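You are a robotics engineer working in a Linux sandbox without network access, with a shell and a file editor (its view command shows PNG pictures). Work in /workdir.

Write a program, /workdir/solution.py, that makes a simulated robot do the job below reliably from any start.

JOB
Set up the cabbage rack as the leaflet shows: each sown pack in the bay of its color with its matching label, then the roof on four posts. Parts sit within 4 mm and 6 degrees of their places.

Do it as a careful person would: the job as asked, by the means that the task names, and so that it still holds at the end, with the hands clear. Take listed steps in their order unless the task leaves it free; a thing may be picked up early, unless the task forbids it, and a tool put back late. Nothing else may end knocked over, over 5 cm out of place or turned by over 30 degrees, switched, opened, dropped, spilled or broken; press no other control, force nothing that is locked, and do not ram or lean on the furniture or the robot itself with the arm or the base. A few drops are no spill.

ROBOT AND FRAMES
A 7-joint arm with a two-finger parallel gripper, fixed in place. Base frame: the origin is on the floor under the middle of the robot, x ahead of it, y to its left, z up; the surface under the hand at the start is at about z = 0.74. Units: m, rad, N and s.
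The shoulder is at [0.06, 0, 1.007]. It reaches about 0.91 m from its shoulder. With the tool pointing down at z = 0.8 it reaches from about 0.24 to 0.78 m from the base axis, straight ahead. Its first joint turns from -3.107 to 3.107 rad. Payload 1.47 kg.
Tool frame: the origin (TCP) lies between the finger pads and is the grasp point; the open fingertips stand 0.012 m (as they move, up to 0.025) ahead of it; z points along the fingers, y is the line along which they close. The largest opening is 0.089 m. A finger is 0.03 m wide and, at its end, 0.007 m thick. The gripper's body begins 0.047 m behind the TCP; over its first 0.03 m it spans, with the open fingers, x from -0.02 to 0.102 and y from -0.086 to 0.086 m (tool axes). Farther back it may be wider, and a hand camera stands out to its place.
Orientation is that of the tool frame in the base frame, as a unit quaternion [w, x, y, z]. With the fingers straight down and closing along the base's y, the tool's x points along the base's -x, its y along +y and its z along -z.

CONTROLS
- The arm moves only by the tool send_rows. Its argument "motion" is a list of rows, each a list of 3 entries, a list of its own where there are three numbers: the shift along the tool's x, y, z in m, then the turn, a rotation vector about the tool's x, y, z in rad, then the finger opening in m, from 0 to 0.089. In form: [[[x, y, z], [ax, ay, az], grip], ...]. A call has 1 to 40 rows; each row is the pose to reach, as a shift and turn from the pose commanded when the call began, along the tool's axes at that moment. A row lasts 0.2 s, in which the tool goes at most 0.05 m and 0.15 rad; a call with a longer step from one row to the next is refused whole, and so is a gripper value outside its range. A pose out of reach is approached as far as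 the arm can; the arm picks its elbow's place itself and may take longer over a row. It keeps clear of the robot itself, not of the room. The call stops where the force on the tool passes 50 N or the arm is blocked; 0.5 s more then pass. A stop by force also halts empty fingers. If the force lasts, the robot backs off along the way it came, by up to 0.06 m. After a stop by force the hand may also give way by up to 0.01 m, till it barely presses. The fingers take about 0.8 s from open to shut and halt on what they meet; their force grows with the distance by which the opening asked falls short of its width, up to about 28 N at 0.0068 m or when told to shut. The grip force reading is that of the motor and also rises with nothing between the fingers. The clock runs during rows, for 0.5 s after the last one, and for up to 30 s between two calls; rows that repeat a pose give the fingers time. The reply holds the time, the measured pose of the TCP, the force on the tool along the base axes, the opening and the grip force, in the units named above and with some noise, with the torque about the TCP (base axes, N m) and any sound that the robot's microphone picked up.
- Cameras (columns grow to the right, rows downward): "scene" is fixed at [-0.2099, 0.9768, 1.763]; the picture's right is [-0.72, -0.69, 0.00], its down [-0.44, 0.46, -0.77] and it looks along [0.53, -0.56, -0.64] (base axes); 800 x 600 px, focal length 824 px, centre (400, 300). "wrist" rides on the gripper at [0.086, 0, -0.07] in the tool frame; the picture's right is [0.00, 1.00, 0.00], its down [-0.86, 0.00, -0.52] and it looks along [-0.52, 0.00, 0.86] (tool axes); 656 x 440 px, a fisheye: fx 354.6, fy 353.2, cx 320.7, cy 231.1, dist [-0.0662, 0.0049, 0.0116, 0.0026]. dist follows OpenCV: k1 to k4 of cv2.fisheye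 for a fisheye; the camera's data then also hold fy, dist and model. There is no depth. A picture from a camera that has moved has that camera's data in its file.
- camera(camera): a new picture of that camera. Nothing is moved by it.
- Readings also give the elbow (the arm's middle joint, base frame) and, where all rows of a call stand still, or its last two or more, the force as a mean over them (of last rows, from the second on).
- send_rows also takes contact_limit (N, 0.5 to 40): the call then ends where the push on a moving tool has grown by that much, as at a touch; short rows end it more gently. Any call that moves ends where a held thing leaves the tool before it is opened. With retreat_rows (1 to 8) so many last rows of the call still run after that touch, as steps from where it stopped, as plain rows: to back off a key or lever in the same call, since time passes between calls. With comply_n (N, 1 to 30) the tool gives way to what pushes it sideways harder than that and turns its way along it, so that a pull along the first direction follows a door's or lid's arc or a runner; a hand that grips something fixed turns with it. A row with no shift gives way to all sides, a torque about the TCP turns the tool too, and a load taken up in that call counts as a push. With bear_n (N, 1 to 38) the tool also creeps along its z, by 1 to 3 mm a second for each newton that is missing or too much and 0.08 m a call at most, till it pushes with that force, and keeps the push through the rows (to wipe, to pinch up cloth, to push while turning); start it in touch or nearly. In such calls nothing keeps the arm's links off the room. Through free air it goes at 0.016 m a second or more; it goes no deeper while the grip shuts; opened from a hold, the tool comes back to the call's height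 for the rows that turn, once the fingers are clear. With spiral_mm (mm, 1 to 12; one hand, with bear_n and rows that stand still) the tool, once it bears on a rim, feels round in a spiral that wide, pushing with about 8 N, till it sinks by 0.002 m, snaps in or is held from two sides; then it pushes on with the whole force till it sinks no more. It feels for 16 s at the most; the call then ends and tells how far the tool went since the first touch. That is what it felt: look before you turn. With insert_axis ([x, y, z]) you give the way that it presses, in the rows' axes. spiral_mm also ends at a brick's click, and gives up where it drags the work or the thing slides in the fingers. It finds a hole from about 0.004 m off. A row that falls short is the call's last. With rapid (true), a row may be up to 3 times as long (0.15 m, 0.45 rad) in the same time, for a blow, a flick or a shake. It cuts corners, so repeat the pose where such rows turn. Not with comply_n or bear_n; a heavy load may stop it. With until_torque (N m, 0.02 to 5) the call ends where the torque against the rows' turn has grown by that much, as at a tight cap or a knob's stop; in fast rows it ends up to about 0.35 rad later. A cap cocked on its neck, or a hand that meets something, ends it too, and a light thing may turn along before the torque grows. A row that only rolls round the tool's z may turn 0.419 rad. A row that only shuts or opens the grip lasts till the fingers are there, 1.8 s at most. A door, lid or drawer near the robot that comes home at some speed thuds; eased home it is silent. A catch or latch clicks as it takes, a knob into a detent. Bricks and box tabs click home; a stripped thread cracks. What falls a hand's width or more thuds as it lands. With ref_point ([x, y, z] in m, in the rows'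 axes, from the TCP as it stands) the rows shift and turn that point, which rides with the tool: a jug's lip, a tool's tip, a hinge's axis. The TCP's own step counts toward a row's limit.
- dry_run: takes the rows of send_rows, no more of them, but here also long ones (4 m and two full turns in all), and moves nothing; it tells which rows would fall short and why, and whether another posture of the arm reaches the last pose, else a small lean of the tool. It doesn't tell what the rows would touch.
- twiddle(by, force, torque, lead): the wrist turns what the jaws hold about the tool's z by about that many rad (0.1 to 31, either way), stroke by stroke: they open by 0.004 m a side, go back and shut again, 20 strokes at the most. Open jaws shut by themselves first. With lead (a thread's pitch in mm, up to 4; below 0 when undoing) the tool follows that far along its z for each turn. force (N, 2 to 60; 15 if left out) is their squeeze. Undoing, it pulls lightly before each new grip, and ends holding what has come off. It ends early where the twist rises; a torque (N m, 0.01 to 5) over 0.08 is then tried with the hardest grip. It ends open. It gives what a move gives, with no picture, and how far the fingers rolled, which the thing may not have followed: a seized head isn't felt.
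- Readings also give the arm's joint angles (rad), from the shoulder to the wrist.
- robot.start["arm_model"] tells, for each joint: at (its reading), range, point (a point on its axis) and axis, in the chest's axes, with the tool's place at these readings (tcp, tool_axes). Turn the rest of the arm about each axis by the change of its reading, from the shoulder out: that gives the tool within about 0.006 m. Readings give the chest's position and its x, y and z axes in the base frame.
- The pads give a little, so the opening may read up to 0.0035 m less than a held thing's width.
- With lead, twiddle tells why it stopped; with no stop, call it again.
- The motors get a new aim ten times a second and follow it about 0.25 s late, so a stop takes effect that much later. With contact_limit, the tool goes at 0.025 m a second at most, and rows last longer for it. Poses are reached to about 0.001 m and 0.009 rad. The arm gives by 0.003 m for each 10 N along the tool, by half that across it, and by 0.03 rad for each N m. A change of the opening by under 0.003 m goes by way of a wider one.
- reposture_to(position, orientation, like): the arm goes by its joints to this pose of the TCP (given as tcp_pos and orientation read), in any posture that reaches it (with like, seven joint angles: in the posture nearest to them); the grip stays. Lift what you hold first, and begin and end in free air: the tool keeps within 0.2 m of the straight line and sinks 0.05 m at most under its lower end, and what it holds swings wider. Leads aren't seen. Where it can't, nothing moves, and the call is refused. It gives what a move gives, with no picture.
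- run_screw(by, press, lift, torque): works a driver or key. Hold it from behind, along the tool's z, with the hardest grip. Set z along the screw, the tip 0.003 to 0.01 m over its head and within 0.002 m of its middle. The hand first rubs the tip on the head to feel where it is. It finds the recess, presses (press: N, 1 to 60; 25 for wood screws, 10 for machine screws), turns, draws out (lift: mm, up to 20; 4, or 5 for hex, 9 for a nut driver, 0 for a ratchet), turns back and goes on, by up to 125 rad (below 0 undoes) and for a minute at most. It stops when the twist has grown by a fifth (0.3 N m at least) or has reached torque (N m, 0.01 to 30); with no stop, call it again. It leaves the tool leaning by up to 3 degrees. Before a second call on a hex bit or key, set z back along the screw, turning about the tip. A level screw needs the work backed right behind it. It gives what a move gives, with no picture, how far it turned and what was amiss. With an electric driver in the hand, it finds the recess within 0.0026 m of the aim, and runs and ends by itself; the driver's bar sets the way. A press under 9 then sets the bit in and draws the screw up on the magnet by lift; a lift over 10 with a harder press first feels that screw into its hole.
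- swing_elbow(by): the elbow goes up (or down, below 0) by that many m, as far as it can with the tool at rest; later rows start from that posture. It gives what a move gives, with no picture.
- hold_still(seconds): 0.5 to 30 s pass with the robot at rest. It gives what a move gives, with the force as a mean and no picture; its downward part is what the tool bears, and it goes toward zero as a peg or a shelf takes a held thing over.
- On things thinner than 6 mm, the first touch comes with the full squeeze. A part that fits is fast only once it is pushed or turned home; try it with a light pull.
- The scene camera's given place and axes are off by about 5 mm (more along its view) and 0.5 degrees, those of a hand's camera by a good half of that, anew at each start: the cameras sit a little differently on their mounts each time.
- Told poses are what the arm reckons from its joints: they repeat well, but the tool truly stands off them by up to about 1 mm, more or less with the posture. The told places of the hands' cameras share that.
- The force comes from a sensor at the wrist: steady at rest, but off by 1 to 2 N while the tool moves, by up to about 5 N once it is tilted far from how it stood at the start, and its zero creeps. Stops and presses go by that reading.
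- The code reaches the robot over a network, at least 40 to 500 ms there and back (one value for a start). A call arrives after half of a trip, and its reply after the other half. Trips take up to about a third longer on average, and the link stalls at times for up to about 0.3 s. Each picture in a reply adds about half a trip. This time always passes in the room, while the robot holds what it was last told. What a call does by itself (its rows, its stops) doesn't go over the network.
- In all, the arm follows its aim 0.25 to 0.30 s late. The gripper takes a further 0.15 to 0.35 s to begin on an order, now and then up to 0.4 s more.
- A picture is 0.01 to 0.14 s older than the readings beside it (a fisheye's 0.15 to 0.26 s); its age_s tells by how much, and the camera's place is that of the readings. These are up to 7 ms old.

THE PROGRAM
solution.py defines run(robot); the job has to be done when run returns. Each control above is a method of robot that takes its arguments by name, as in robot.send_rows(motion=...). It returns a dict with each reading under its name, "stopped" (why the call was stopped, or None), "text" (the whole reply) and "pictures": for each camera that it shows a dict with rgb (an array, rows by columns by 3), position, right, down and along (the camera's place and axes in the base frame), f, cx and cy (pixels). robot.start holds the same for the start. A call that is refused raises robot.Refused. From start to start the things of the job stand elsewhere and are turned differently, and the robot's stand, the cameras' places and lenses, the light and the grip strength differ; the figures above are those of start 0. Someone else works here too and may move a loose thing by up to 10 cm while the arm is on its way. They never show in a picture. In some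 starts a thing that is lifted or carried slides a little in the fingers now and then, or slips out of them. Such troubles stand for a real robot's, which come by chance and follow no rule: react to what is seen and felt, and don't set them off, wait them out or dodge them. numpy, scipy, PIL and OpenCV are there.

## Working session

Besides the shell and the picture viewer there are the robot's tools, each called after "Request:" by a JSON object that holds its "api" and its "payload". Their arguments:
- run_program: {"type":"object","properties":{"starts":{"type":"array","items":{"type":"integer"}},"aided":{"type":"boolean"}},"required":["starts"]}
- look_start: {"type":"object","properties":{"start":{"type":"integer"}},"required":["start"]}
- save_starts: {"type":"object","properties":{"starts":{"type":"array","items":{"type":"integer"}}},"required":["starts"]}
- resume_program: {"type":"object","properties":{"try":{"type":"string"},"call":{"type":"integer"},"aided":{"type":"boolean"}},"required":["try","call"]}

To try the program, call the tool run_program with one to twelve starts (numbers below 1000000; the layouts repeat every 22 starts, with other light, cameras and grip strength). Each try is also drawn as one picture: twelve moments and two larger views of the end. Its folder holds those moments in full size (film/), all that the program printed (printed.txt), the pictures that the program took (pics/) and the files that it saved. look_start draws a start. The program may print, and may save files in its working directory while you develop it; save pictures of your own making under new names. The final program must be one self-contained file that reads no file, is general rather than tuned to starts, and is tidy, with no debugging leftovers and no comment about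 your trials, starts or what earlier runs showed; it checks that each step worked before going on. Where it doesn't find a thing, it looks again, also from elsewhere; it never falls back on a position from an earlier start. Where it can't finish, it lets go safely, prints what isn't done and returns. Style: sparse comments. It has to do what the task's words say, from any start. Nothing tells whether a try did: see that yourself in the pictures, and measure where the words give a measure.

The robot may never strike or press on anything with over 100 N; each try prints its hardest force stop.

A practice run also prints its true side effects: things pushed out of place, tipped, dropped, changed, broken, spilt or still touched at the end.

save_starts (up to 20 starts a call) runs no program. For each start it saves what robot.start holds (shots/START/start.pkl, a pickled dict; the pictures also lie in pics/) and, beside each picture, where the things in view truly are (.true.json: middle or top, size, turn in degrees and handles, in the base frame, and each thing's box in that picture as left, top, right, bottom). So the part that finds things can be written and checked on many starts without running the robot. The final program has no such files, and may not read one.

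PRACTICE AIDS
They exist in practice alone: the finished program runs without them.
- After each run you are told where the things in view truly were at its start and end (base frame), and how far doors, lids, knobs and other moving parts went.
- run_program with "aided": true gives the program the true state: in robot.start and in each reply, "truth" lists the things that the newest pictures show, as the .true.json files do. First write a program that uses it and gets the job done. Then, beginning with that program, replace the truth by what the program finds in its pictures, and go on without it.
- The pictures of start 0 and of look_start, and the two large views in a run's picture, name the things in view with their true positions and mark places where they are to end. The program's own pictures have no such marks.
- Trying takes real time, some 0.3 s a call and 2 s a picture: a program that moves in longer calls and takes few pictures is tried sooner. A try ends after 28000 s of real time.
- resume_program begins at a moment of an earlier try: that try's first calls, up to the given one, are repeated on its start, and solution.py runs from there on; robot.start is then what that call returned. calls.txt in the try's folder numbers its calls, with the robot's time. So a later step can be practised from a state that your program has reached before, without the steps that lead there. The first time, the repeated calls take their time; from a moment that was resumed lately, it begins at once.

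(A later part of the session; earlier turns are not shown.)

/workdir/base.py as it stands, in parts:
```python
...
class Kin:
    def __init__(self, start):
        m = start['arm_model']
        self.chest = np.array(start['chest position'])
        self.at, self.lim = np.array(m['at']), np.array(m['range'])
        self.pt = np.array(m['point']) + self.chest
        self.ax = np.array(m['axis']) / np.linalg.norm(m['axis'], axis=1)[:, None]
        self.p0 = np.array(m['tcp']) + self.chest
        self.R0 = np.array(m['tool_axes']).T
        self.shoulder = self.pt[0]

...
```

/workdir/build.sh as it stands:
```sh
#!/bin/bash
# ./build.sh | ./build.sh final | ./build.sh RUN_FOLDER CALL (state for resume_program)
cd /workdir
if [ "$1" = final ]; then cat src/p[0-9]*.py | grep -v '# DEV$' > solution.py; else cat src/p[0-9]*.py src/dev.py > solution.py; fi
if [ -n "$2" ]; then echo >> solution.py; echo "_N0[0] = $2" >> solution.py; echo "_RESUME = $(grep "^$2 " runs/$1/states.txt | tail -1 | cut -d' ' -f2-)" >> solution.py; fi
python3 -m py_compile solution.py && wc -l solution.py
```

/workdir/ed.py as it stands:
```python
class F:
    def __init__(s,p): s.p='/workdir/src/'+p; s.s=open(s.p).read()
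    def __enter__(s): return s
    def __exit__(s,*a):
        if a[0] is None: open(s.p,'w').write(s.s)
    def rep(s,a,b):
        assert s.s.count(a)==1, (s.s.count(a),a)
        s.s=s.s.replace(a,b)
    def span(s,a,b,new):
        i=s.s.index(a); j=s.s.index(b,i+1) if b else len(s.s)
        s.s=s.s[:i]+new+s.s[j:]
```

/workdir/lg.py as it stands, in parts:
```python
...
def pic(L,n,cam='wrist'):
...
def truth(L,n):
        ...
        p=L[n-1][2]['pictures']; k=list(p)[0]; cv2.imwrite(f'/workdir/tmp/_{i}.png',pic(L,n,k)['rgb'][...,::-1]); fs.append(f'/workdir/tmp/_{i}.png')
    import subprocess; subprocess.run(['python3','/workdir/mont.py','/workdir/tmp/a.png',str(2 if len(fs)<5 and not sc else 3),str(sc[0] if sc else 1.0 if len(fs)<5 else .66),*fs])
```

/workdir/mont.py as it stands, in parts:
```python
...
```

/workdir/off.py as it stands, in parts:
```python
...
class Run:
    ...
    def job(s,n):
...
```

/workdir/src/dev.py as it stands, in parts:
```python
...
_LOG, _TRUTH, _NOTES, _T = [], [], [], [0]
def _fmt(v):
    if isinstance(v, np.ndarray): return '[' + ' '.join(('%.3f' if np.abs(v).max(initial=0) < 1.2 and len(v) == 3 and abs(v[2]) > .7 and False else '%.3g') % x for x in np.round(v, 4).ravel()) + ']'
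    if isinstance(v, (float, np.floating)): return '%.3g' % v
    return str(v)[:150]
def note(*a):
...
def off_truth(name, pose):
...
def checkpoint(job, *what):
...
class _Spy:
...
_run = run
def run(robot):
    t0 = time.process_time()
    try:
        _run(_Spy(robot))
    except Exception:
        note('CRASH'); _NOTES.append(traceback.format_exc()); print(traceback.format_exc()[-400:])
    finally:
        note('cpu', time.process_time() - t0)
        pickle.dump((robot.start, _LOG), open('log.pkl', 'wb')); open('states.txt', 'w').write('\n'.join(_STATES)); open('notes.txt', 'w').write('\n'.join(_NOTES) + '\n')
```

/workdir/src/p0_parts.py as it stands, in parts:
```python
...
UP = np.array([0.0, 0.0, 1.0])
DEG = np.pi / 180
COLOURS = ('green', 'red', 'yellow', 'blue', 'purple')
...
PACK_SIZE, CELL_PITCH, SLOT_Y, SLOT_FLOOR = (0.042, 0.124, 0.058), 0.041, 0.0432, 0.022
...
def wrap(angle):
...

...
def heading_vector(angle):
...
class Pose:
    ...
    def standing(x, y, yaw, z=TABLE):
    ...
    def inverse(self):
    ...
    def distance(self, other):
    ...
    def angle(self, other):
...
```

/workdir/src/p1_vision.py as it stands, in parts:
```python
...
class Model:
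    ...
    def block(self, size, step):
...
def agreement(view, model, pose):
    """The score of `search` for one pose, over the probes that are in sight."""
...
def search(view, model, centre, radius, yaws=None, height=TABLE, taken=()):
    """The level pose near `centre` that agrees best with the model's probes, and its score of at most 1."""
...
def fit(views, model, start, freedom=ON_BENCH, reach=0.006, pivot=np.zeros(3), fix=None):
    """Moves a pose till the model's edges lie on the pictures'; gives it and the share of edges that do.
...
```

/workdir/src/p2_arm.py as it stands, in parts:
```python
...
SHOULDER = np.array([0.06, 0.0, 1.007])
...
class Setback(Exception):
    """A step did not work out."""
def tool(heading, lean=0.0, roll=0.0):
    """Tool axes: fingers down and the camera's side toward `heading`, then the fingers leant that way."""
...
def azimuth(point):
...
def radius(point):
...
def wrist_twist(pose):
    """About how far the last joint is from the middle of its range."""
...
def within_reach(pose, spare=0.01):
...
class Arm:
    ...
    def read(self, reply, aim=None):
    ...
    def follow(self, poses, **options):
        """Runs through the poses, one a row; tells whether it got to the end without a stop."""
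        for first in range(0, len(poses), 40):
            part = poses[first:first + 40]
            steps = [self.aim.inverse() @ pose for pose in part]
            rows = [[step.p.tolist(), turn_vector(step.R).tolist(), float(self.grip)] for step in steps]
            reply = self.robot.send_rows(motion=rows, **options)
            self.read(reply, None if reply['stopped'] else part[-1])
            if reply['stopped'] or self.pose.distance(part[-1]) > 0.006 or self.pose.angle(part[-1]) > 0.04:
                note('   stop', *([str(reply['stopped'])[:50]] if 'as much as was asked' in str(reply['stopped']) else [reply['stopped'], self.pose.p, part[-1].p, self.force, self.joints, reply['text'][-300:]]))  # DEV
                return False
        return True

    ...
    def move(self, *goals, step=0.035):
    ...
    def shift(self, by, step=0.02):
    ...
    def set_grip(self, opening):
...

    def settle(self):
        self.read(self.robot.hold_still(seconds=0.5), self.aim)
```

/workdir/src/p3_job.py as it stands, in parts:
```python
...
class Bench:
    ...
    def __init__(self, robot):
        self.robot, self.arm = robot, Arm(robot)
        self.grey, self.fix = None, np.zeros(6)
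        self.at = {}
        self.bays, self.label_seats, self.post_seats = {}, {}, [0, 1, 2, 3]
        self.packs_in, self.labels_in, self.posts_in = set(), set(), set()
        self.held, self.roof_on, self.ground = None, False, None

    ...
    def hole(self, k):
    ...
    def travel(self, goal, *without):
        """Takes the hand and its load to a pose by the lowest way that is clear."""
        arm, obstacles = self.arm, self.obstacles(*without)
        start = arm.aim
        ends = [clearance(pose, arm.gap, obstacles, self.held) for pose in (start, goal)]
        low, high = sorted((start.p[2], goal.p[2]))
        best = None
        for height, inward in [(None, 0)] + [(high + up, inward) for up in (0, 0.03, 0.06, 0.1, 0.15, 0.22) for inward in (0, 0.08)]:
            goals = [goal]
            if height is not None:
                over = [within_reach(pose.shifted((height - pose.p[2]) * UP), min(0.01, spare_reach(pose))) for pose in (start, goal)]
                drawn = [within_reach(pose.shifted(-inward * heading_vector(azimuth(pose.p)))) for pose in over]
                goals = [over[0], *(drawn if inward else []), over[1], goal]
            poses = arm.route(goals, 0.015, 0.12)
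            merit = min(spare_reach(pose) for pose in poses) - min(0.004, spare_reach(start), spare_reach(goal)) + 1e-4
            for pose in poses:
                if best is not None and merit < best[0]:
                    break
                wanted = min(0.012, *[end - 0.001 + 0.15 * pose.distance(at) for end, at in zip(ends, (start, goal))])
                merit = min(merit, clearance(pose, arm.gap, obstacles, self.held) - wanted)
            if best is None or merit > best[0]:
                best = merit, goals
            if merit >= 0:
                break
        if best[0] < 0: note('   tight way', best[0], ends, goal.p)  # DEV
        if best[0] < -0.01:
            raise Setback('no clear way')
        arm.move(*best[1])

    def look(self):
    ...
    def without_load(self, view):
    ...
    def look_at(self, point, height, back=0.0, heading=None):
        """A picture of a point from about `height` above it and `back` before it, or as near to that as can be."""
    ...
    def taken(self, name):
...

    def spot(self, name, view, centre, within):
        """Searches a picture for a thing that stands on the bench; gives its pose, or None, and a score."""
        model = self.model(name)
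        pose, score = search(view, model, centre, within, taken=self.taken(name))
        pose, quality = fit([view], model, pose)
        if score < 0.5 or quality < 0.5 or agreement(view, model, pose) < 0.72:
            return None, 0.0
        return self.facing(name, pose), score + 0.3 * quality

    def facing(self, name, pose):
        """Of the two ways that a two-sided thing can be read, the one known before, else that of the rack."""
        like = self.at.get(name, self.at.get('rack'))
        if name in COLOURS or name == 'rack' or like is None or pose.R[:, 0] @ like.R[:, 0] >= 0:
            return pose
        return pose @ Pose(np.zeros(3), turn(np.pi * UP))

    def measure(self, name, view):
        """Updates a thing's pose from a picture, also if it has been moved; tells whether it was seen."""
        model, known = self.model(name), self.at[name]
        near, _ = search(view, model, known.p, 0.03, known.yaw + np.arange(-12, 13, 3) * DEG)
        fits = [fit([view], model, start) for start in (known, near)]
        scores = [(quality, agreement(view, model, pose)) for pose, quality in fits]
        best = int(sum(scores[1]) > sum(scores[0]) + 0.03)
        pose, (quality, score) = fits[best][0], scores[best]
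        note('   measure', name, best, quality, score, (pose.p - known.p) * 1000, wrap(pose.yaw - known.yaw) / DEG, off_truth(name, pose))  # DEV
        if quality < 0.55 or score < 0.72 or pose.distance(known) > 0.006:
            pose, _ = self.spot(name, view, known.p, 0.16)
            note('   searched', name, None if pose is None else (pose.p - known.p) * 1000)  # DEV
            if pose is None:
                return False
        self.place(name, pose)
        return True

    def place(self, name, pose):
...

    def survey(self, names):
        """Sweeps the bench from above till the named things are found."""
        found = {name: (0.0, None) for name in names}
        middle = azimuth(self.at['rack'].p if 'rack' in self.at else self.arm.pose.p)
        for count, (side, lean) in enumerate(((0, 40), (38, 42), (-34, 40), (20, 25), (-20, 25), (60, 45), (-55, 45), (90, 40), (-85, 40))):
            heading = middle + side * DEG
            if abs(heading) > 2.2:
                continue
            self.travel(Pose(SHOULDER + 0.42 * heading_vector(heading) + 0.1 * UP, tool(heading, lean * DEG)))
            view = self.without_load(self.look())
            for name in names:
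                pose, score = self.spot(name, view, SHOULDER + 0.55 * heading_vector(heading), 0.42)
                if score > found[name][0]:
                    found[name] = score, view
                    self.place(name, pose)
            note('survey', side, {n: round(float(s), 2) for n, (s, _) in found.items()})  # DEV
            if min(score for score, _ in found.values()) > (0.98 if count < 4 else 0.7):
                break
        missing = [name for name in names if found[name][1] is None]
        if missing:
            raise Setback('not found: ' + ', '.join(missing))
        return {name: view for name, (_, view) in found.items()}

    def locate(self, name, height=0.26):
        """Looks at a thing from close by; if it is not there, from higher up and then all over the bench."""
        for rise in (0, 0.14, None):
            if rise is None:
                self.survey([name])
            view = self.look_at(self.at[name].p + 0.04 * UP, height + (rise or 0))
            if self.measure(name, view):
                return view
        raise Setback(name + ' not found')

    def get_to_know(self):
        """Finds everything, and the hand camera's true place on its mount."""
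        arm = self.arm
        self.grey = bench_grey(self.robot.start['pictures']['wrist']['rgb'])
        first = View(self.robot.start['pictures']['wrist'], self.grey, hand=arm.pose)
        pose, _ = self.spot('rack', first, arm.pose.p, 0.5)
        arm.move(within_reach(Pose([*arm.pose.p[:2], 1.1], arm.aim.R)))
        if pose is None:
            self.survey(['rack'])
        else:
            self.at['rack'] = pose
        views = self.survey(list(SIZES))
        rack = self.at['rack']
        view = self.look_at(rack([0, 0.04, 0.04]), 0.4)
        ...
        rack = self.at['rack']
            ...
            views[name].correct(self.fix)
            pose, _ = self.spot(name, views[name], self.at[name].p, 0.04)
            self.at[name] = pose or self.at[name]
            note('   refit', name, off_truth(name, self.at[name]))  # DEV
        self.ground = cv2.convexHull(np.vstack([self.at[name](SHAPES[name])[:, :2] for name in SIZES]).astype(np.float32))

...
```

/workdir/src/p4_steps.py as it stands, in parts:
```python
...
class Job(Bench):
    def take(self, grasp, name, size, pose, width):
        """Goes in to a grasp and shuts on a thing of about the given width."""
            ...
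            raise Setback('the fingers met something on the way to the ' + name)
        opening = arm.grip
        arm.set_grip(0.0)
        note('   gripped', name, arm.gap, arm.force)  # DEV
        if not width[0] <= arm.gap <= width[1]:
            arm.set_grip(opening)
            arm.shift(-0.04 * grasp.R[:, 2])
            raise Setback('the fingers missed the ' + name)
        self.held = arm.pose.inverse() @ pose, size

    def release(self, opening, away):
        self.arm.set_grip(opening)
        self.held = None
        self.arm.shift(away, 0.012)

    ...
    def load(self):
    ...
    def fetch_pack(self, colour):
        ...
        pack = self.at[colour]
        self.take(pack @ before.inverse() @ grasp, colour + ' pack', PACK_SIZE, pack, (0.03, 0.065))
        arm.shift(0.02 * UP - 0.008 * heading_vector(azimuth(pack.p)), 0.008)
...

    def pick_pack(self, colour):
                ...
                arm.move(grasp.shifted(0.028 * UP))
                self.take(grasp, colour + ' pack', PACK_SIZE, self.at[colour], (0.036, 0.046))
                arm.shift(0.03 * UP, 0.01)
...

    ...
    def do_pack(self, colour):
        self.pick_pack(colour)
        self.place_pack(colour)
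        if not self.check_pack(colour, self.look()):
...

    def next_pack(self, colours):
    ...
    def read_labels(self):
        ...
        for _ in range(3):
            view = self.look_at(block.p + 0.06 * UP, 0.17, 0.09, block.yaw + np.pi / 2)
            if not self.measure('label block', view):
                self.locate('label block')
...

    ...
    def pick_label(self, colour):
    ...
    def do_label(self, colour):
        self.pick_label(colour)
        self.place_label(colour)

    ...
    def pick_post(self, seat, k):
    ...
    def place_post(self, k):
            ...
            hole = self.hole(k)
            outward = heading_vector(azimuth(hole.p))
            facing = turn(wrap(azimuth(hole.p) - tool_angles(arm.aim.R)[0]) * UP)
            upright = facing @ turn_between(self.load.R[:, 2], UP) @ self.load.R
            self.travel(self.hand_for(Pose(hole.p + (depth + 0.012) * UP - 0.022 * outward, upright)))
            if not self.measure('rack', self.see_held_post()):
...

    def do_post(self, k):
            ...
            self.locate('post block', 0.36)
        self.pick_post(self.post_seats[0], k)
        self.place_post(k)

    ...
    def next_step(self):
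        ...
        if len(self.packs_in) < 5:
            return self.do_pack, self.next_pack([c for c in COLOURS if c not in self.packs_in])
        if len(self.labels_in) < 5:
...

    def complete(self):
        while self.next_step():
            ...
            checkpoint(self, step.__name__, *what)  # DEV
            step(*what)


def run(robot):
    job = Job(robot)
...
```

View /workdir/tmp/b.png

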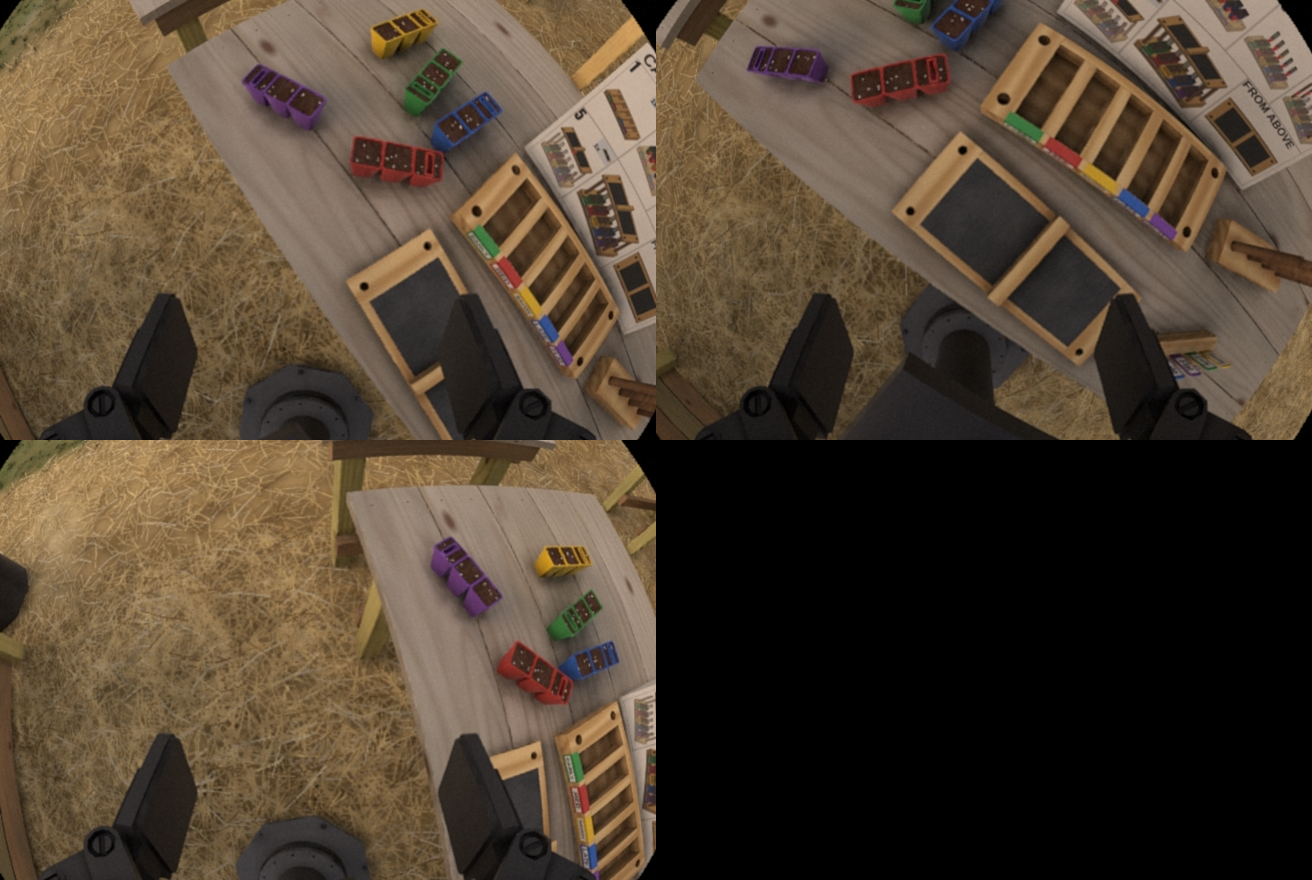

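```bash
cd /workdir && python3 - <<'E'
import pickle
s=pickle.load(open('shots/0/start.pkl','rb'))
for j in s['arm_model']['joints'] if isinstance(s['arm_model'],dict) and 'joints' in s['arm_model'] else [s['arm_model']]: print(j)
from ed import F
with F('p2_arm.py') as f:
    f.rep('''    def settle(self):
        self.read(self.robot.hold_still(seconds=0.5), self.aim)
''','''    def settle(self):
        self.read(self.robot.hold_still(seconds=0.5), self.aim)

    def square_elbow(self):
        """Brings the elbow back over the line from the shoulder to the hand; for free air only."""
        x, y, z, w = Rotation.from_matrix(self.aim.R).as_quat()
        like = [float(azimuth(self.aim.p)), 0.0, 0.0, 1.7, 0.0, 1.4, float(-wrist_twist(self.aim))]
        self.read(self.robot.reposture_to(position=self.aim.p.tolist(), orientation=[w, x, y, z], like=like))
        note('   reposture', self.joints)  # DEV
''')
with F('p3_job.py') as f:
    f.rep("end - 0.001 + 0.15 * pose.distance(at) for","end - 0.001 + 0.15 * np.hypot(*(pose.p - at.p)[:2]) for")
    f.rep('''        if best[0] < -0.01:
            raise Setback('no clear way')
        arm.move(*best[1])
''','''        if best[0] < -0.008 or ends[1] < 0.001:
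            raise Setback('no clear way')
        arm.move(*best[1])

    def go_up(self):
        side = azimuth(self.arm.aim.p)
        self.travel(Pose(SHOULDER + 0.5 * heading_vector(side) + 0.12 * UP, tool(side)))

    def limber_up(self):
        if abs(self.arm.joints[2]) > 0.8 and not self.held:
            self.go_up()
            self.arm.square_elbow()
''')
    f.span("    def spot(self","    def facing(",'''    def spot(self, name, view, centre, within):
        """Searches a picture for a thing that stands on the bench; gives the best pose and a score, over 1 if sure."""
        model = self.model(name)
        pose, score = search(view, model, centre, within, taken=self.taken(name))
        pose, quality = fit([view], model, pose)
        sure = score > 0.5 and quality > 0.5 and agreement(view, model, pose) > 0.72
        return self.facing(name, pose), sure + 0.6 * score + 0.3 * quality

''')
    f.rep('''            pose, _ = self.spot(name, view, known.p, 0.16)
            note('   searched', name, None if pose is None else (pose.p - known.p) * 1000)  # DEV
            if pose is None:
''','''            pose, score = self.spot(name, view, known.p, 0.16)
            note('   searched', name, score, (pose.p - known.p) * 1000)  # DEV
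            if score < 1:
''')
    f.span("    def survey(self","    def locate(",'''    def survey(self, names):
        """Sweeps the bench from above till the named things are found; gives the picture that shows each best."""
        found = {name: (0.0, None, None) for name in names}
        middle = azimuth(self.at['rack'].p if 'rack' in self.at else self.arm.pose.p)
        sweeps = [(middle + side * DEG, 0.42) for side in (0, 38, -34, 20, -20, 60, -55, 90, -85) if abs(middle + side * DEG) < 2.2]
        followed = set()
        for count in range(len(sweeps) + len(names)):
            doubtful = [name for name in names if found[name][0] < (1.65 if count < 5 else 1)]
            hints = [name for name in doubtful if name not in followed and count >= 3]
            if hints:
                followed.add(hints[0])
                heading, out = azimuth(found[hints[0]][1].p), np.clip(radius(found[hints[0]][1].p) - 0.15, 0.42, 0.66)
            elif doubtful and sweeps:
                heading, out = sweeps.pop(0)
            else:
                break
            self.travel(Pose(SHOULDER + out * heading_vector(heading) + 0.1 * UP, tool(heading, 40 * DEG)))
            view = self.without_load(self.look())
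            for name in names:
                pose, score = self.spot(name, view, SHOULDER + (out + 0.13) * heading_vector(heading), 0.42)
                if score > found[name][0]:
                    found[name] = score, pose, view
                    if score > 1:
                        self.place(name, pose)
            note('survey', heading / DEG, out, *['%s %.2f' % (n[:3], f[0]) for n, f in found.items()])  # DEV
        missing = [name for name in names if found[name][0] < 1]
        if missing:
            raise Setback('not found: ' + ', '.join(missing))
        return {name: found[name][2] for name in names}

''')
    f.rep('''        pose, _ = self.spot('rack', first, arm.pose.p, 0.5)
        arm.move(within_reach(Pose([*arm.pose.p[:2], 1.1], arm.aim.R)))
        if pose is None:
''','''        pose, score = self.spot('rack', first, arm.pose.p, 0.5)
        arm.move(within_reach(Pose([*arm.pose.p[:2], 1.1], arm.aim.R)))
        if score < 1:
''')
    f.rep('''            pose, _ = self.spot(name, views[name], self.at[name].p, 0.04)
            self.at[name] = pose or self.at[name]
            note('   refit', name, off_truth(name, self.at[name]))  # DEV
''','''            pose, score = self.spot(name, views[name], self.at[name].p, 0.04)
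            if score > 1:
                self.at[name] = pose
''')
with F('p4_steps.py') as f:
    f.rep('''            view = self.look_at(block.p + 0.06 * UP, 0.17, 0.09, block.yaw + np.pi / 2)
''','''            heading = min(block.yaw + np.pi / 2, block.yaw - np.pi / 2, key=lambda h: abs(wrap(h - azimuth(block.p))))
            view = self.look_at(block.p + 0.06 * UP, 0.2, -0.09, heading)
''')
    f.rep('''            outward = heading_vector(azimuth(hole.p))
''','')
    f.rep("- 0.022 * outward, upright","- 0.022 * hole.R[:, 1], upright")
    f.rep('''            step(*what)
''','''            self.limber_up()
            step(*what)
''')
with F('dev.py') as f:
    f.rep("        _run(_Spy(robot))\n    except Exception:\n        note('CRASH'); _NOTES.append(traceback.format_exc()); print(traceback.format_exc()[-400:])",
          "        _run(_Spy(robot))\n    except Exception as e:\n        note('CRASH', repr(e), [(f.name, f.lineno) for f in traceback.extract_tb(e.__traceback__)][3:]); print('CRASH', repr(e)); open('crash.txt', 'w').write(traceback.format_exc())\n        _Spy(robot).camera(camera='wrist'); _Spy(robot).camera(camera='scene')")
    f.rep("    return str(v)[:150]","    if isinstance(v, list) and v and isinstance(v[0], float): return _fmt(np.array(v))\n    return str(v)[:220]")
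with F('p2_arm.py') as f:
    f.rep("note('   stop', *([str(reply['stopped'])[:50]] if 'as much as was asked' in str(reply['stopped']) else [reply['stopped'], self.pose.p, part[-1].p, self.force, self.joints, reply['text'][-300:]]))",
          "'as much as was asked' in str(reply['stopped']) or note('   STOP', reply['stopped'], self.pose.p, part[-1].p, self.force, self.gap, self.joints)")
    f.rep("self.joints)  # DEV\n                return False","self.joints)  # DEV\n                return False")
E
./build.sh; cat > summ.sh <<'E'
#!/bin/bash
# short summary of runs: ./summ.sh 012
for d in /workdir/runs/$1_start*; do echo "== $(basename $d)"; grep -E "${2:-CRASH|STOP|SETBACK|SOUND|tight|searched|cpu|reposture}" $d/notes.txt | cut -c1-${3:-260}; done
E
chmod +x summ.sh
```

```text
{'at': [-0.7189, -0.23405, 0.13875, 2.05617, 0.03403, 1.31772, 2.54888], 'range': [[-3.05433, 3.05433], [-2.02458, 2.05949], [-3.05433, 3.05433], [-0.05236, 3.15905], [-3.05433, 3.05433], [-1.65806, 3.10669], [-3.05433, 3.05433]], 'point': [[0.06, 0.0, 0.0], [0.06, 0.0, 0.0], [0.0089, 0.0447, 0.285], [0.0517, 0.0169, 0.2971], [0.3444, -0.1769, 0.2862], [0.3444, -0.1769, 0.2862], [0.4075, -0.2192, 0.1891]], 'axis': [[0.0, 0.0, 1.0], [0.6585, 0.7526, 0.0], [-0.1745, 0.1527, 0.9728], [0.5509, 0.8339, -0.0321], [0.8032, -0.5403, -0.2507], [0.5583, 0.8296, 0.0009], [0.0002, 0.001, -1.0]], 'slides': [False, False, False, False, False, False, False], 'tcp': [0.4075, -0.2191, 0.0393], 'tool_axes': [[-1.0, -0.0003, -0.0002], [-0.0003, 1.0, 0.001], [0.0002, 0.001, -1.0]]}
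1364 solution.py
```

Request:
{"api": "run_program", "payload": {"starts": [1,2,3,17], "aided": true}}

```text
start 1: the program ran to its end; ended at 144 s after 76 calls; force stops 0; side effects: none; picture: runs/012_start1/film.png
truly, at the start (base frame, m): rack base middle [0.615, 0.179, 0.76], turned -85.0 degrees; green cell pack middle [0.636, 0.527, 0.769], turned 107.0 degrees; green stake label middle [0.45, -0.135, 0.796], turned -57.0 degrees; red cell pack middle [0.493, 0.448, 0.769], turned -134.0 degrees; red stake label middle [0.397, -0.055, 0.796], turned -57.0 degrees; yellow cell pack middle [0.67, 0.635, 0.769], turned -91.0 degrees; yellow stake label middle [0.467, -0.162, 0.796], turned -57.0 degrees; blue cell pack middle [0.632, 0.442, 0.769], turned -89.0 degrees; blue stake label middle [0.412, -0.083, 0.796], turned -57.0 degrees; purple cell pack middle [0.425, 0.623, 0.769], turned 22.0 degrees; purple stake label middle [0.43, -0.11, 0.796], turned -57.0 degrees; roof post middle [0.624, -0.078, 0.849], turned -73.0 degrees; roof post middle [0.638, -0.124, 0.849], turned -73.0 degrees; roof post middle [0.652, -0.17, 0.849], turned -73.0 degrees; roof post middle [0.666, -0.216, 0.849], turned -73.0 degrees; rack roof middle [0.407, 0.18, 0.757], turned -94.0 degrees
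truly, at the end (base frame, m): rack base middle [0.615, 0.179, 0.76], turned -85.0 degrees; green cell pack middle [0.636, 0.527, 0.769], turned 107.0 degrees; green stake label middle [0.45, -0.135, 0.796], turned -57.0 degrees; red cell pack middle [0.61, 0.236, 0.779], turned -85.0 degrees; red stake label middle [0.397, -0.055, 0.796], turned -57.0 degrees; yellow cell pack middle [0.67, 0.635, 0.769], turned -91.0 degrees; yellow stake label middle [0.467, -0.162, 0.796], turned -57.0 degrees; blue cell pack middle [0.547, 0.44, 0.769], turned -89.0 degrees; blue stake label middle [0.412, -0.083, 0.796], turned -57.0 degrees; purple cell pack middle [0.626, 0.064, 0.779], turned -85.0 degrees; purple stake label middle [0.43, -0.11, 0.796], turned -57.0 degrees; roof post middle [0.624, -0.078, 0.849], turned -73.0 degrees; roof post middle [0.638, -0.124, 0.849], turned -73.0 degrees; roof post middle [0.652, -0.17, 0.849], turned -73.0 degrees; roof post middle [0.666, -0.216, 0.849], turned -73.0 degrees; rack roof middle [0.407, 0.18, 0.757], turned -94.0 degrees
CRASH Setback('the fingers missed the blue pack')

start 2: the program ran to its end; ended at 155 s after 75 calls; force stops 0; side effects: none; picture: runs/012_start2/film.png
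truly, at the start (base frame, m): rack base middle [0.638, 0.131, 0.76], turned -94.0 degrees; green cell pack middle [0.805, 0.398, 0.769], turned 13.0 degrees; green stake label middle [0.422, -0.201, 0.796], turned -83.0 degrees; red cell pack middle [0.568, 0.493, 0.769], turned 18.0 degrees; red stake label middle [0.41, -0.105, 0.796], turned -83.0 degrees; yellow cell pack middle [0.702, 0.536, 0.769], turned -102.0 degrees; yellow stake label middle [0.426, -0.232, 0.796], turned -83.0 degrees; blue cell pack middle [0.629, 0.363, 0.769], turned -91.0 degrees; blue stake label middle [0.411, -0.138, 0.796], turned -83.0 degrees; purple cell pack middle [0.409, 0.531, 0.769], turned 21.0 degrees; purple stake label middle [0.416, -0.169, 0.796], turned -83.0 degrees; roof post middle [0.582, -0.141, 0.849], turned -59.0 degrees; roof post middle [0.607, -0.182, 0.849], turned -59.0 degrees; roof post middle [0.632, -0.223, 0.849], turned -59.0 degrees; roof post middle [0.656, -0.264, 0.849], turned -59.0 degrees; rack roof middle [0.403, 0.152, 0.757], turned -88.0 degrees
truly, at the end (base frame, m): rack base middle [0.638, 0.131, 0.76], turned -94.0 degrees; green cell pack middle [0.805, 0.398, 0.769], turned 13.0 degrees; green stake label middle [0.422, -0.201, 0.796], turned -83.0 degrees; red cell pack middle [0.501, 0.438, 0.757], turned 18.0 degrees; yellow cell pack middle [0.702, 0.536, 0.769], turned -102.0 degrees; yellow stake label middle [0.426, -0.232, 0.796], turned -83.0 degrees; blue cell pack middle [0.633, 0.074, 0.779], turned -94.0 degrees; purple cell pack middle [0.629, 0.014, 0.779], turned -95.0 degrees; roof post middle [0.582, -0.141, 0.849], turned -59.0 degrees; roof post middle [0.607, -0.182, 0.849], turned -59.0 degrees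; roof post middle [0.632, -0.223, 0.849], turned -59.0 degrees; roof post middle [0.656, -0.264, 0.849], turned -59.0 degrees; rack roof middle [0.403, 0.152, 0.757], turned -88.0 degrees; leaflet middle [0.867, 0.094, 0.873], turned -94.0 degrees
CRASH Setback('the arm was stopped on its way')

start 3: the program ran to its end; ended at 604 s after 276 calls; force stops 0; side effects: none; picture: runs/012_start3/film.png
truly, at the start (base frame, m): rack base middle [0.615, 0.122, 0.76], turned -88.0 degrees; green cell pack middle [0.53, 0.532, 0.769], turned -179.0 degrees; green stake label middle [0.486, -0.203, 0.796], turned -94.0 degrees; red cell pack middle [0.411, 0.412, 0.769], turned -87.0 degrees; red stake label middle [0.493, -0.107, 0.796], turned -94.0 degrees; yellow cell pack middle [0.724, 0.578, 0.769], turned 81.0 degrees; yellow stake label middle [0.484, -0.235, 0.796], turned -94.0 degrees; blue cell pack middle [0.63, 0.351, 0.769], turned -93.0 degrees; blue stake label middle [0.488, -0.139, 0.796], turned -94.0 degrees; purple cell pack middle [0.442, 0.561, 0.769], turned 179.0 degrees; purple stake label middle [0.486, -0.171, 0.796], turned -94.0 degrees; roof post middle [0.605, -0.131, 0.849], turned -99.0 degrees; roof post middle [0.598, -0.179, 0.849], turned -99.0 degrees; roof post middle [0.59, -0.226, 0.849], turned -99.0 degrees; roof post middle [0.583, -0.274, 0.849], turned -99.0 degrees; rack roof middle [0.416, 0.169, 0.757], turned -93.0 degrees
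truly, at the end (base frame, m): rack base middle [0.615, 0.122, 0.76], turned -88.0 degrees; green cell pack middle [0.612, 0.239, 0.779], turned -87.0 degrees; red cell pack middle [0.613, 0.181, 0.779], turned -88.0 degrees; yellow cell pack middle [0.617, 0.122, 0.779], turned -87.0 degrees; blue cell pack middle [0.617, 0.064, 0.779], turned -88.0 degrees; blue stake label middle [0.66, 0.065, 0.822], turned -87.0 degrees; purple cell pack middle [0.62, 0.005, 0.779], turned -88.0 degrees; purple stake label middle [0.663, 0.006, 0.822], turned -88.0 degrees; roof post middle [0.661, 0.28, 0.853], turned -20.0 degrees; roof post middle [0.673, -0.032, 0.853], turned -54.0 degrees; roof post middle [0.557, 0.275, 0.853], turned -17.0 degrees; roof post middle [0.569, -0.036, 0.853], turned -75.0 degrees; rack roof middle [0.616, 0.123, 0.952], turned -88.0 degrees; leaflet middle [0.856, 0.26, 0.873], turned -88.0 degrees; label block middle [0.486, -0.171, 0.758], turned -94.0 degrees; post block middle [0.594, -0.202, 0.76], turned -99.0 degrees

start 17: the program ran to its end; ended at 162 s after 74 calls; force stops 0; side effects: none; picture: runs/012_start17/film.png
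truly, at the start (base frame, m): rack base middle [0.662, 0.159, 0.76], turned -92.0 degrees; green cell pack middle [0.694, 0.498, 0.769], turned -88.0 degrees; green stake label middle [0.579, -0.163, 0.796], turned -90.0 degrees; red cell pack middle [0.433, 0.384, 0.769], turned -87.0 degrees; red stake label middle [0.58, -0.067, 0.796], turned -90.0 degrees; yellow cell pack middle [0.596, 0.609, 0.769], turned -109.0 degrees; yellow stake label middle [0.579, -0.195, 0.796], turned -90.0 degrees; blue cell pack middle [0.722, 0.417, 0.769], turned -110.0 degrees; blue stake label middle [0.577, -0.099, 0.796], turned -90.0 degrees; purple cell pack middle [0.457, 0.503, 0.769], turned -137.0 degrees; purple stake label middle [0.577, -0.131, 0.796], turned -90.0 degrees; roof post middle [0.671, -0.107, 0.849], turned -74.0 degrees; roof post middle [0.684, -0.153, 0.849], turned -74.0 degrees; roof post middle [0.698, -0.199, 0.849], turned -74.0 degrees; roof post middle [0.711, -0.245, 0.849], turned -74.0 degrees; rack roof middle [0.461, 0.165, 0.757], turned -92.0 degrees
truly, at the end (base frame, m): rack base middle [0.662, 0.159, 0.76], turned -92.0 degrees; green cell pack middle [0.694, 0.498, 0.769], turned -88.0 degrees; green stake label middle [0.579, -0.163, 0.796], turned -90.0 degrees; red cell pack middle [0.663, 0.217, 0.779], turned -92.0 degrees; red stake label middle [0.58, -0.067, 0.796], turned -90.0 degrees; yellow cell pack middle [0.596, 0.609, 0.769], turned -109.0 degrees; yellow stake label middle [0.579, -0.195, 0.796], turned -90.0 degrees; blue cell pack middle [0.535, 0.432, 0.769], turned -110.0 degrees; blue stake label middle [0.577, -0.099, 0.796], turned -90.0 degrees; purple cell pack middle [0.657, 0.045, 0.779],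 turned -92.0 degrees; purple stake label middle [0.577, -0.131, 0.796], turned -90.0 degrees; roof post middle [0.671, -0.107, 0.849], turned -74.0 degrees; roof post middle [0.684, -0.153, 0.849], turned -74.0 degrees; roof post middle [0.698, -0.199, 0.849], turned -74.0 degrees; roof post middle [0.711, -0.245, 0.849], turned -74.0 degrees; rack roof middle [0.461, 0.165, 0.757], turned -92.0 degrees
CRASH Setback('the arm was stopped on its way')
```

```bash
cd /workdir; ./summ.sh 012
```

```text
== 012_start1
74 143s CRASH Setback('the fingers missed the blue pack') [('do_pack', 1116), ('pick_pack', 1072), ('fetch_pack', 1054), ('take', 942)]
76 143s cpu 11.2
== 012_start17
72 160s    STOP stopped in row 6: the held thing left the tool; the commanded pose is now the measured one [0.534 0.43 0.834] [0.534 0.43 0.834] [0.2 0 0.1] 0 [0.805 0.717 -0.093 1.41 0.073 1.02 1.04]
72 160s CRASH Setback('the arm was stopped on its way') [('do_pack', 1116), ('pick_pack', 1083), ('shift', 647), ('move', 644)]
74 160s cpu 11.1
== 012_start2
73 154s    STOP stopped in row 7: the held thing left the tool; the commanded pose is now the measured one [0.55 0.402 0.886] [0.643 0.19 0.886] [-1.5 2.3 0] 0 [0.206 0.754 0.703 1.37 -0.492 1.2 -0.555]
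73 154s CRASH Setback('the arm was stopped on its way') [('do_pack', 1117), ('place_pack', 1091), ('travel', 759), ('move', 644)]
75 154s cpu 11
== 012_start3
129 276s    reposture [0.183 0.103 0.035 1.46 -0.003 1.58 0.005]
276 603s cpu 18.9
```

```bash
cd /workdir && tail -n 12 runs/012_start2/notes.txt | cut -c1-200; tail -n 14 runs/012_start17/notes.txt | cut -c1-200;  tail -n 8 runs/012_start1/notes.txt | cut -c1-200; python3 - <<'E'
from lg import *
import cv2
ims=[]
for r in ('012_start2','012_start17'):
    s,L=load(r); n=len(L)
    print(L[n-3][2]['text'][:420].replace('\n',' | '))
    print([ (t['name'],t['centre'],t['yaw'],t['tilt']) for t in sum(truth(L,n).values(),[]) if 'pack' in t['name']])
    ims+= [pic(L,n-1)['rgb'], cv2.resize(pic(L,n,'scene')['rgb'][150:550,:596],(656,440))]
cv2.imwrite('tmp/a.png',np.vstack([np.hstack(ims[:2]),np.hstack(ims[2:])])[...,::-1])
E
```

```text
51 117s    measure red 0 0.957 0.971 [-0.0923 -1.96 0] -0.185 T[1.0 0.9 0.0 y0.3 t0]
51 117s    far grasp [0 0 65] [90 -0 0] 0.07 0.0141
54 124s    measure red 0 0.966 0.989 [0.0061 -0.603 0.0001] -0.0151 T[1.0 0.3 0.0 y0.3 t0]
56 129s    gripped red pack 0.0417 [-0.3 -0.3 -0.2]
58 131s    held red 0.864 0.959 [0.675 -0.072 0.708] [-0.0092 0.274 -0.0102] T[0.9 0.1 0.3 y0.3 t0]
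60 133s    held red 0.881 0.941 [0.445 0.142 -0.393] [-0.0224 -0.136 0.0428] T[0.9 -0.2 0.3 y0.2 t0]
63 138s    lowered [0.742 0.213 0.12] [0 -0.4 0] 0.0417
68 144s    measure red 0 0.954 0.985 [0.0406 0.386 0.0001] -0.115 T[0.6 -0.2 0.0 y0.2 t0]
71 150s    gripped red pack 0.0417 [-0.1 0 0]
73 154s    STOP stopped in row 7: the held thing left the tool; the commanded pose is now the measured one [0.55 0.402 0.886] [0.643 0.19 0.886] [-1.5 2.3 0] 0 [0.206 0.754 0.703 1.37 -0.492 1.2 -0.55
73 154s CRASH Setback('the arm was stopped on its way') [('do_pack', 1117), ('place_pack', 1091), ('travel', 759), ('move', 644)]
75 154s cpu 11
49 117s    in bay purple 0.9 [-1.49 -0.436 0.759] [0.122 0.0252 0.0169] T[-0.6 -0.5 0.8 y0.1 t0]
49 117s STEP do_pack blue
51 122s    measure blue 0 0.957 0.969 [-1.57 -1.12 0] 0.00625 T[-0.9 0.6 0.0 y0.3 t0]
51 122s    far grasp [-0.174 -10.8 62] [90 28 -0.946] 0.0704 0.00844
54 128s    measure blue 0 0.953 0.98 [0.194 -0.435 0.0001] 0.0101 T[-0.7 0.1 0.0 y0.3 t0]
56 133s    gripped blue pack 0.0417 [0.2 0.2 0]
58 135s    held blue 0.794 0.936 [0.026 1.41 -0.333] [1.5 0.62 0.0851] T[-0.5 -0.2 0.1 y0.4 t0]
60 138s    held blue 0.857 0.966 [-0.802 -0.724 -0.0204] [-0.512 0.75 -0.306] T[-0.8 0.1 -0.2 y-0.3 t1]
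63 144s    lowered [0.483 0.258 0.772] [0 -0.4 0.5] 0.0417
68 152s    measure blue 0 0.885 0.973 [-0.252 0.0257 0.0001] 0.154 T[-1.5 -0.7 0.0 y0.5 t0]
71 158s    gripped blue pack 0.0417 [0 0.1 0.1]
72 160s    STOP stopped in row 6: the held thing left the tool; the commanded pose is now the measured one [0.534 0.43 0.834] [0.534 0.43 0.834] [0.2 0 0.1] 0 [0.805 0.717 -0.093 1.41 0.073 1.02 1.04]
72 160s CRASH Setback('the arm was stopped on its way') [('do_pack', 1116), ('pick_pack', 1083), ('shift', 647), ('move', 644)]
74 160s cpu 11.1
65 126s    in bay purple 0.839 [-0.399 0.397 0.214] [0.13 0.14 0.0034] T[1.7 -1.1 0.2 y0.3 t0]
65 126s STEP do_pack blue
67 130s    measure blue 0 0.957 0.971 [-0.71 -1.81 0.0001] -0.0964 T[2.1 -0.3 0.0 y-0.1 t0]
67 130s    far grasp [0.0123 -1.6 64.9] [90 4 0.0495] 0.07 0.0144
70 135s    measure blue 0 0.954 0.975 [-0.513 -0.445 0.0001] 0.0373 T[1.6 -0.8 0.0 y-0.1 t0]
72 140s    gripped blue pack 0 [0.3 -0.2 0.4]
74 143s CRASH Setback('the fingers missed the blue pack') [('do_pack', 1116), ('pick_pack', 1072), ('fetch_pack', 1054), ('take', 942)]
76 143s cpu 11.2
t: 154.5 | tcp_pos: [0.5501, 0.4018, 0.8857] | orientation: [-0.001, 0.729, 0.685, 0.0] | ft_force: [-1.5, 2.3, 0.0] | torque: [-0.28, -0.16, 0.01] | finger_gap: 0.0 | gripper_force: 20.1 | joint angles: [0.206, 0.754, 0.703, 1.367, -0.492, 1.199, -0.555] | elbow: [0.278, 0.0799, 1.1931] | joints allow a turn about the tool's z of: [4.014, -2.618] | chest position: [-0.0002, 0.0001, 1.0071] | chest axes: [[1.0, -0.0003, 0.0002], [0.0003, 
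[('red cell pack', [0.501, 0.438, 0.757], 18.0, 83), ('purple cell pack', [0.629, 0.014, 0.779], -95.0, 0), ('green cell pack', [0.805, 0.398, 0.769], 13.0, 0), ('yellow cell pack', [0.702, 0.536, 0.769], -102.0, 0), ('blue cell pack', [0.633, 0.074, 0.779], -94.0, 0)]
t: 160.4 | tcp_pos: [0.5338, 0.4302, 0.8341] | orientation: [0.001, 0.985, -0.17, -0.001] | ft_force: [0.2, 0.0, 0.1] | mean force: [0.08, 0.03, 0.32] | torque: [0.0, 0.03, 0.0] | finger_gap: 0.0 | gripper_force: 17.0 | joint angles: [0.805, 0.717, -0.093, 1.405, 0.073, 1.025, 1.038] | elbow: [0.224, 0.1641, 1.1929] | joints allow a turn about the tool's z of: [2.269, -4.538] | chest position: [0.0002, -0.0001, 1.007] | chest axes: [[1.0, 0
[('red cell pack', [0.663, 0.217, 0.779], -92.0, 0), ('purple cell pack', [0.657, 0.045, 0.779], -92.0, 0), ('green cell pack', [0.694, 0.498, 0.769], -88.0, 0), ('yellow cell pack', [0.596, 0.609, 0.769], -109.0, 0), ('blue cell pack', [0.535, 0.432, 0.769], -110.0, 0)]
```

View /workdir/tmp/a.png

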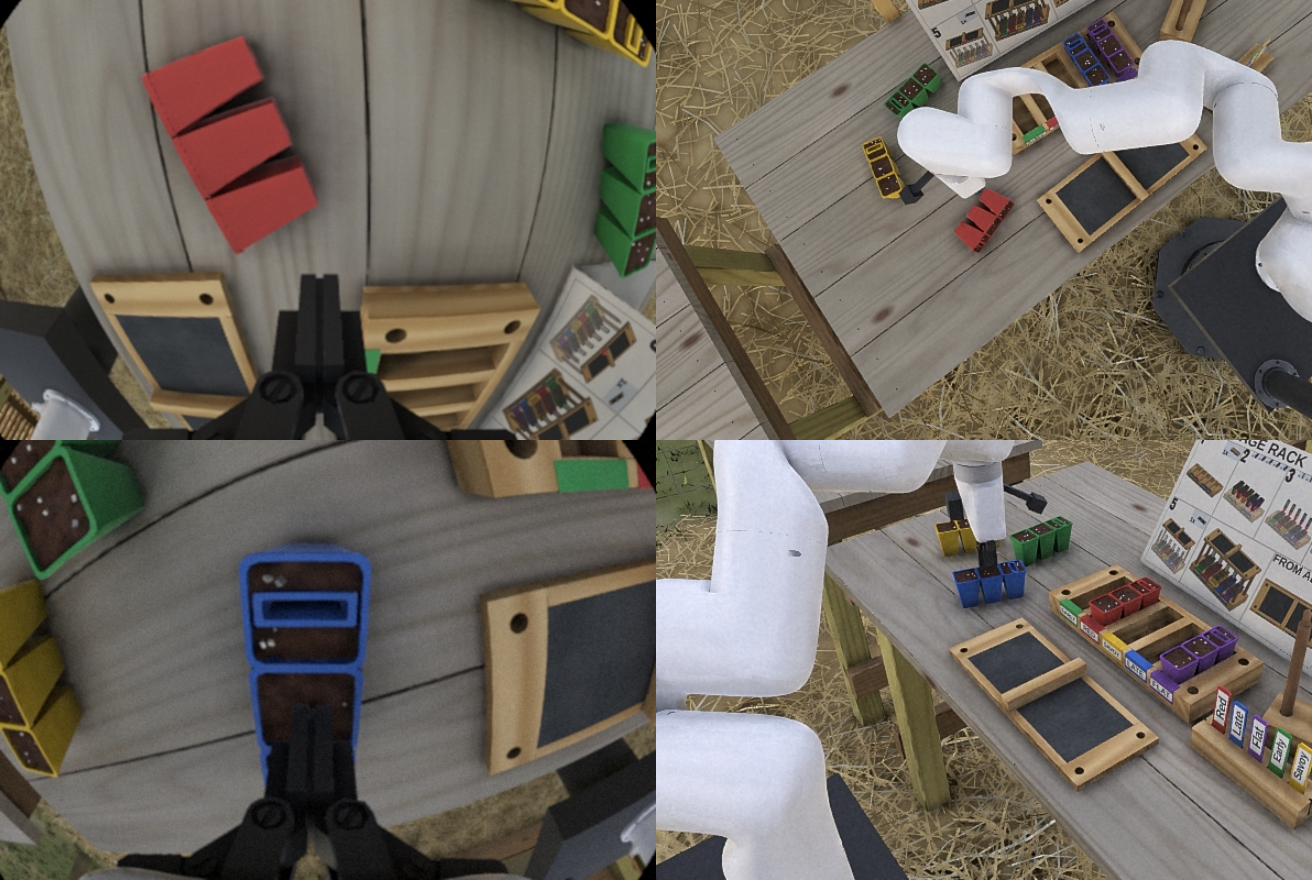

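```bash
cd /workdir
python3 - <<'E'
from ed import F
with F('p4_steps.py') as f:
    f.rep('''        opening = arm.grip
        arm.set_grip(0.0)
''','''        opening = arm.grip
        if name in self.at:
            if not self.measure(name, self.look()) or self.at[name].distance(pose) > 0.005 or self.at[name].angle(pose) > 5 * DEG:
                arm.shift(-0.05 * grasp.R[:, 2])
                raise Setback('the %s is not where it was' % name)
            pose = self.at[name]
        arm.set_grip(0.0)
''')
    f.rep("        self.held = arm.pose.inverse() @ pose, size\n","        self.held, self.holding = (arm.pose.inverse() @ pose, size), name\n")
    f.rep("grasp, colour + ' pack', PACK_SIZE, pack","grasp, colour, PACK_SIZE, pack")
    f.rep("self.take(grasp, colour + ' pack', PACK_SIZE","self.take(grasp, colour, PACK_SIZE")
    f.rep('''        self.pick_pack(colour)
        self.place_pack''','''        if not self.held:
            self.pick_pack(colour)
        self.place_pack''')
    f.rep('''        self.pick_label(colour)
''','''        if not self.held:
            self.pick_label(colour)
''')
    f.rep('''        self.pick_post(self.post_seats[0], k)
''','''        if not self.held:
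            self.pick_post(self.post_seats[0], k)
''')
    f.rep("self.next_pack([c for c in COLOURS if c not in self.packs_in])","self.holding if self.held else self.next_pack([c for c in COLOURS if c not in self.packs_in])")
    f.span("    def complete(self):","def run(",'''    def recover(self):
        arm = self.arm
        arm.settle()
        if self.held and arm.gap < 0.001:
            fell, self.held = self.load, None
            note('LOST', self.holding, fell.p)  # DEV
            arm.shift(0.05 * UP)
            self.look(); self.robot.camera(camera='scene')  # DEV
            note('LOST at', [(t['centre'], t['yaw'], t['tilt']) for t in _TRUTH if self.holding.split()[0] in t['name'] and ('label' in t['name']) == ('label' in self.holding)])  # DEV
            if self.holding not in COLOURS:
                raise RuntimeError('lost')
            self.at[self.holding] = Pose.standing(*fell.p[:2], fell.yaw)
            if not self.measure(self.holding, self.look_at(self.at[self.holding].p, 0.28)):
                raise RuntimeError('lost')
        else:
            arm.shift(0.03 * UP)

    def complete(self):
        setbacks = 0
        while self.next_step():
            step, *what = self.next_step()
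            checkpoint(self, step.__name__, *what)  # DEV
            try:
                self.limber_up()
                step(*what)
            except (Setback, self.robot.Refused) as trouble:
                note('SETBACK', trouble)  # DEV
                setbacks += 1
                if setbacks > 4:
                    raise
                checkpoint(self, 'recover')  # DEV
                self.recover()


''')
    f.rep("        self.held = None\n        self.arm.shift","        self.held = None\n        self.arm.shift")
with F('p3_job.py') as f:
    f.rep("self.held, self.roof_on, self.ground = None, False, None","self.held, self.holding, self.roof_on, self.ground = None, None, False, None")
E
./build.sh; sed -i 's/CRASH|STOP/CRASH|LOST|STOP/' summ.sh
```

```text
1398 solution.py
```

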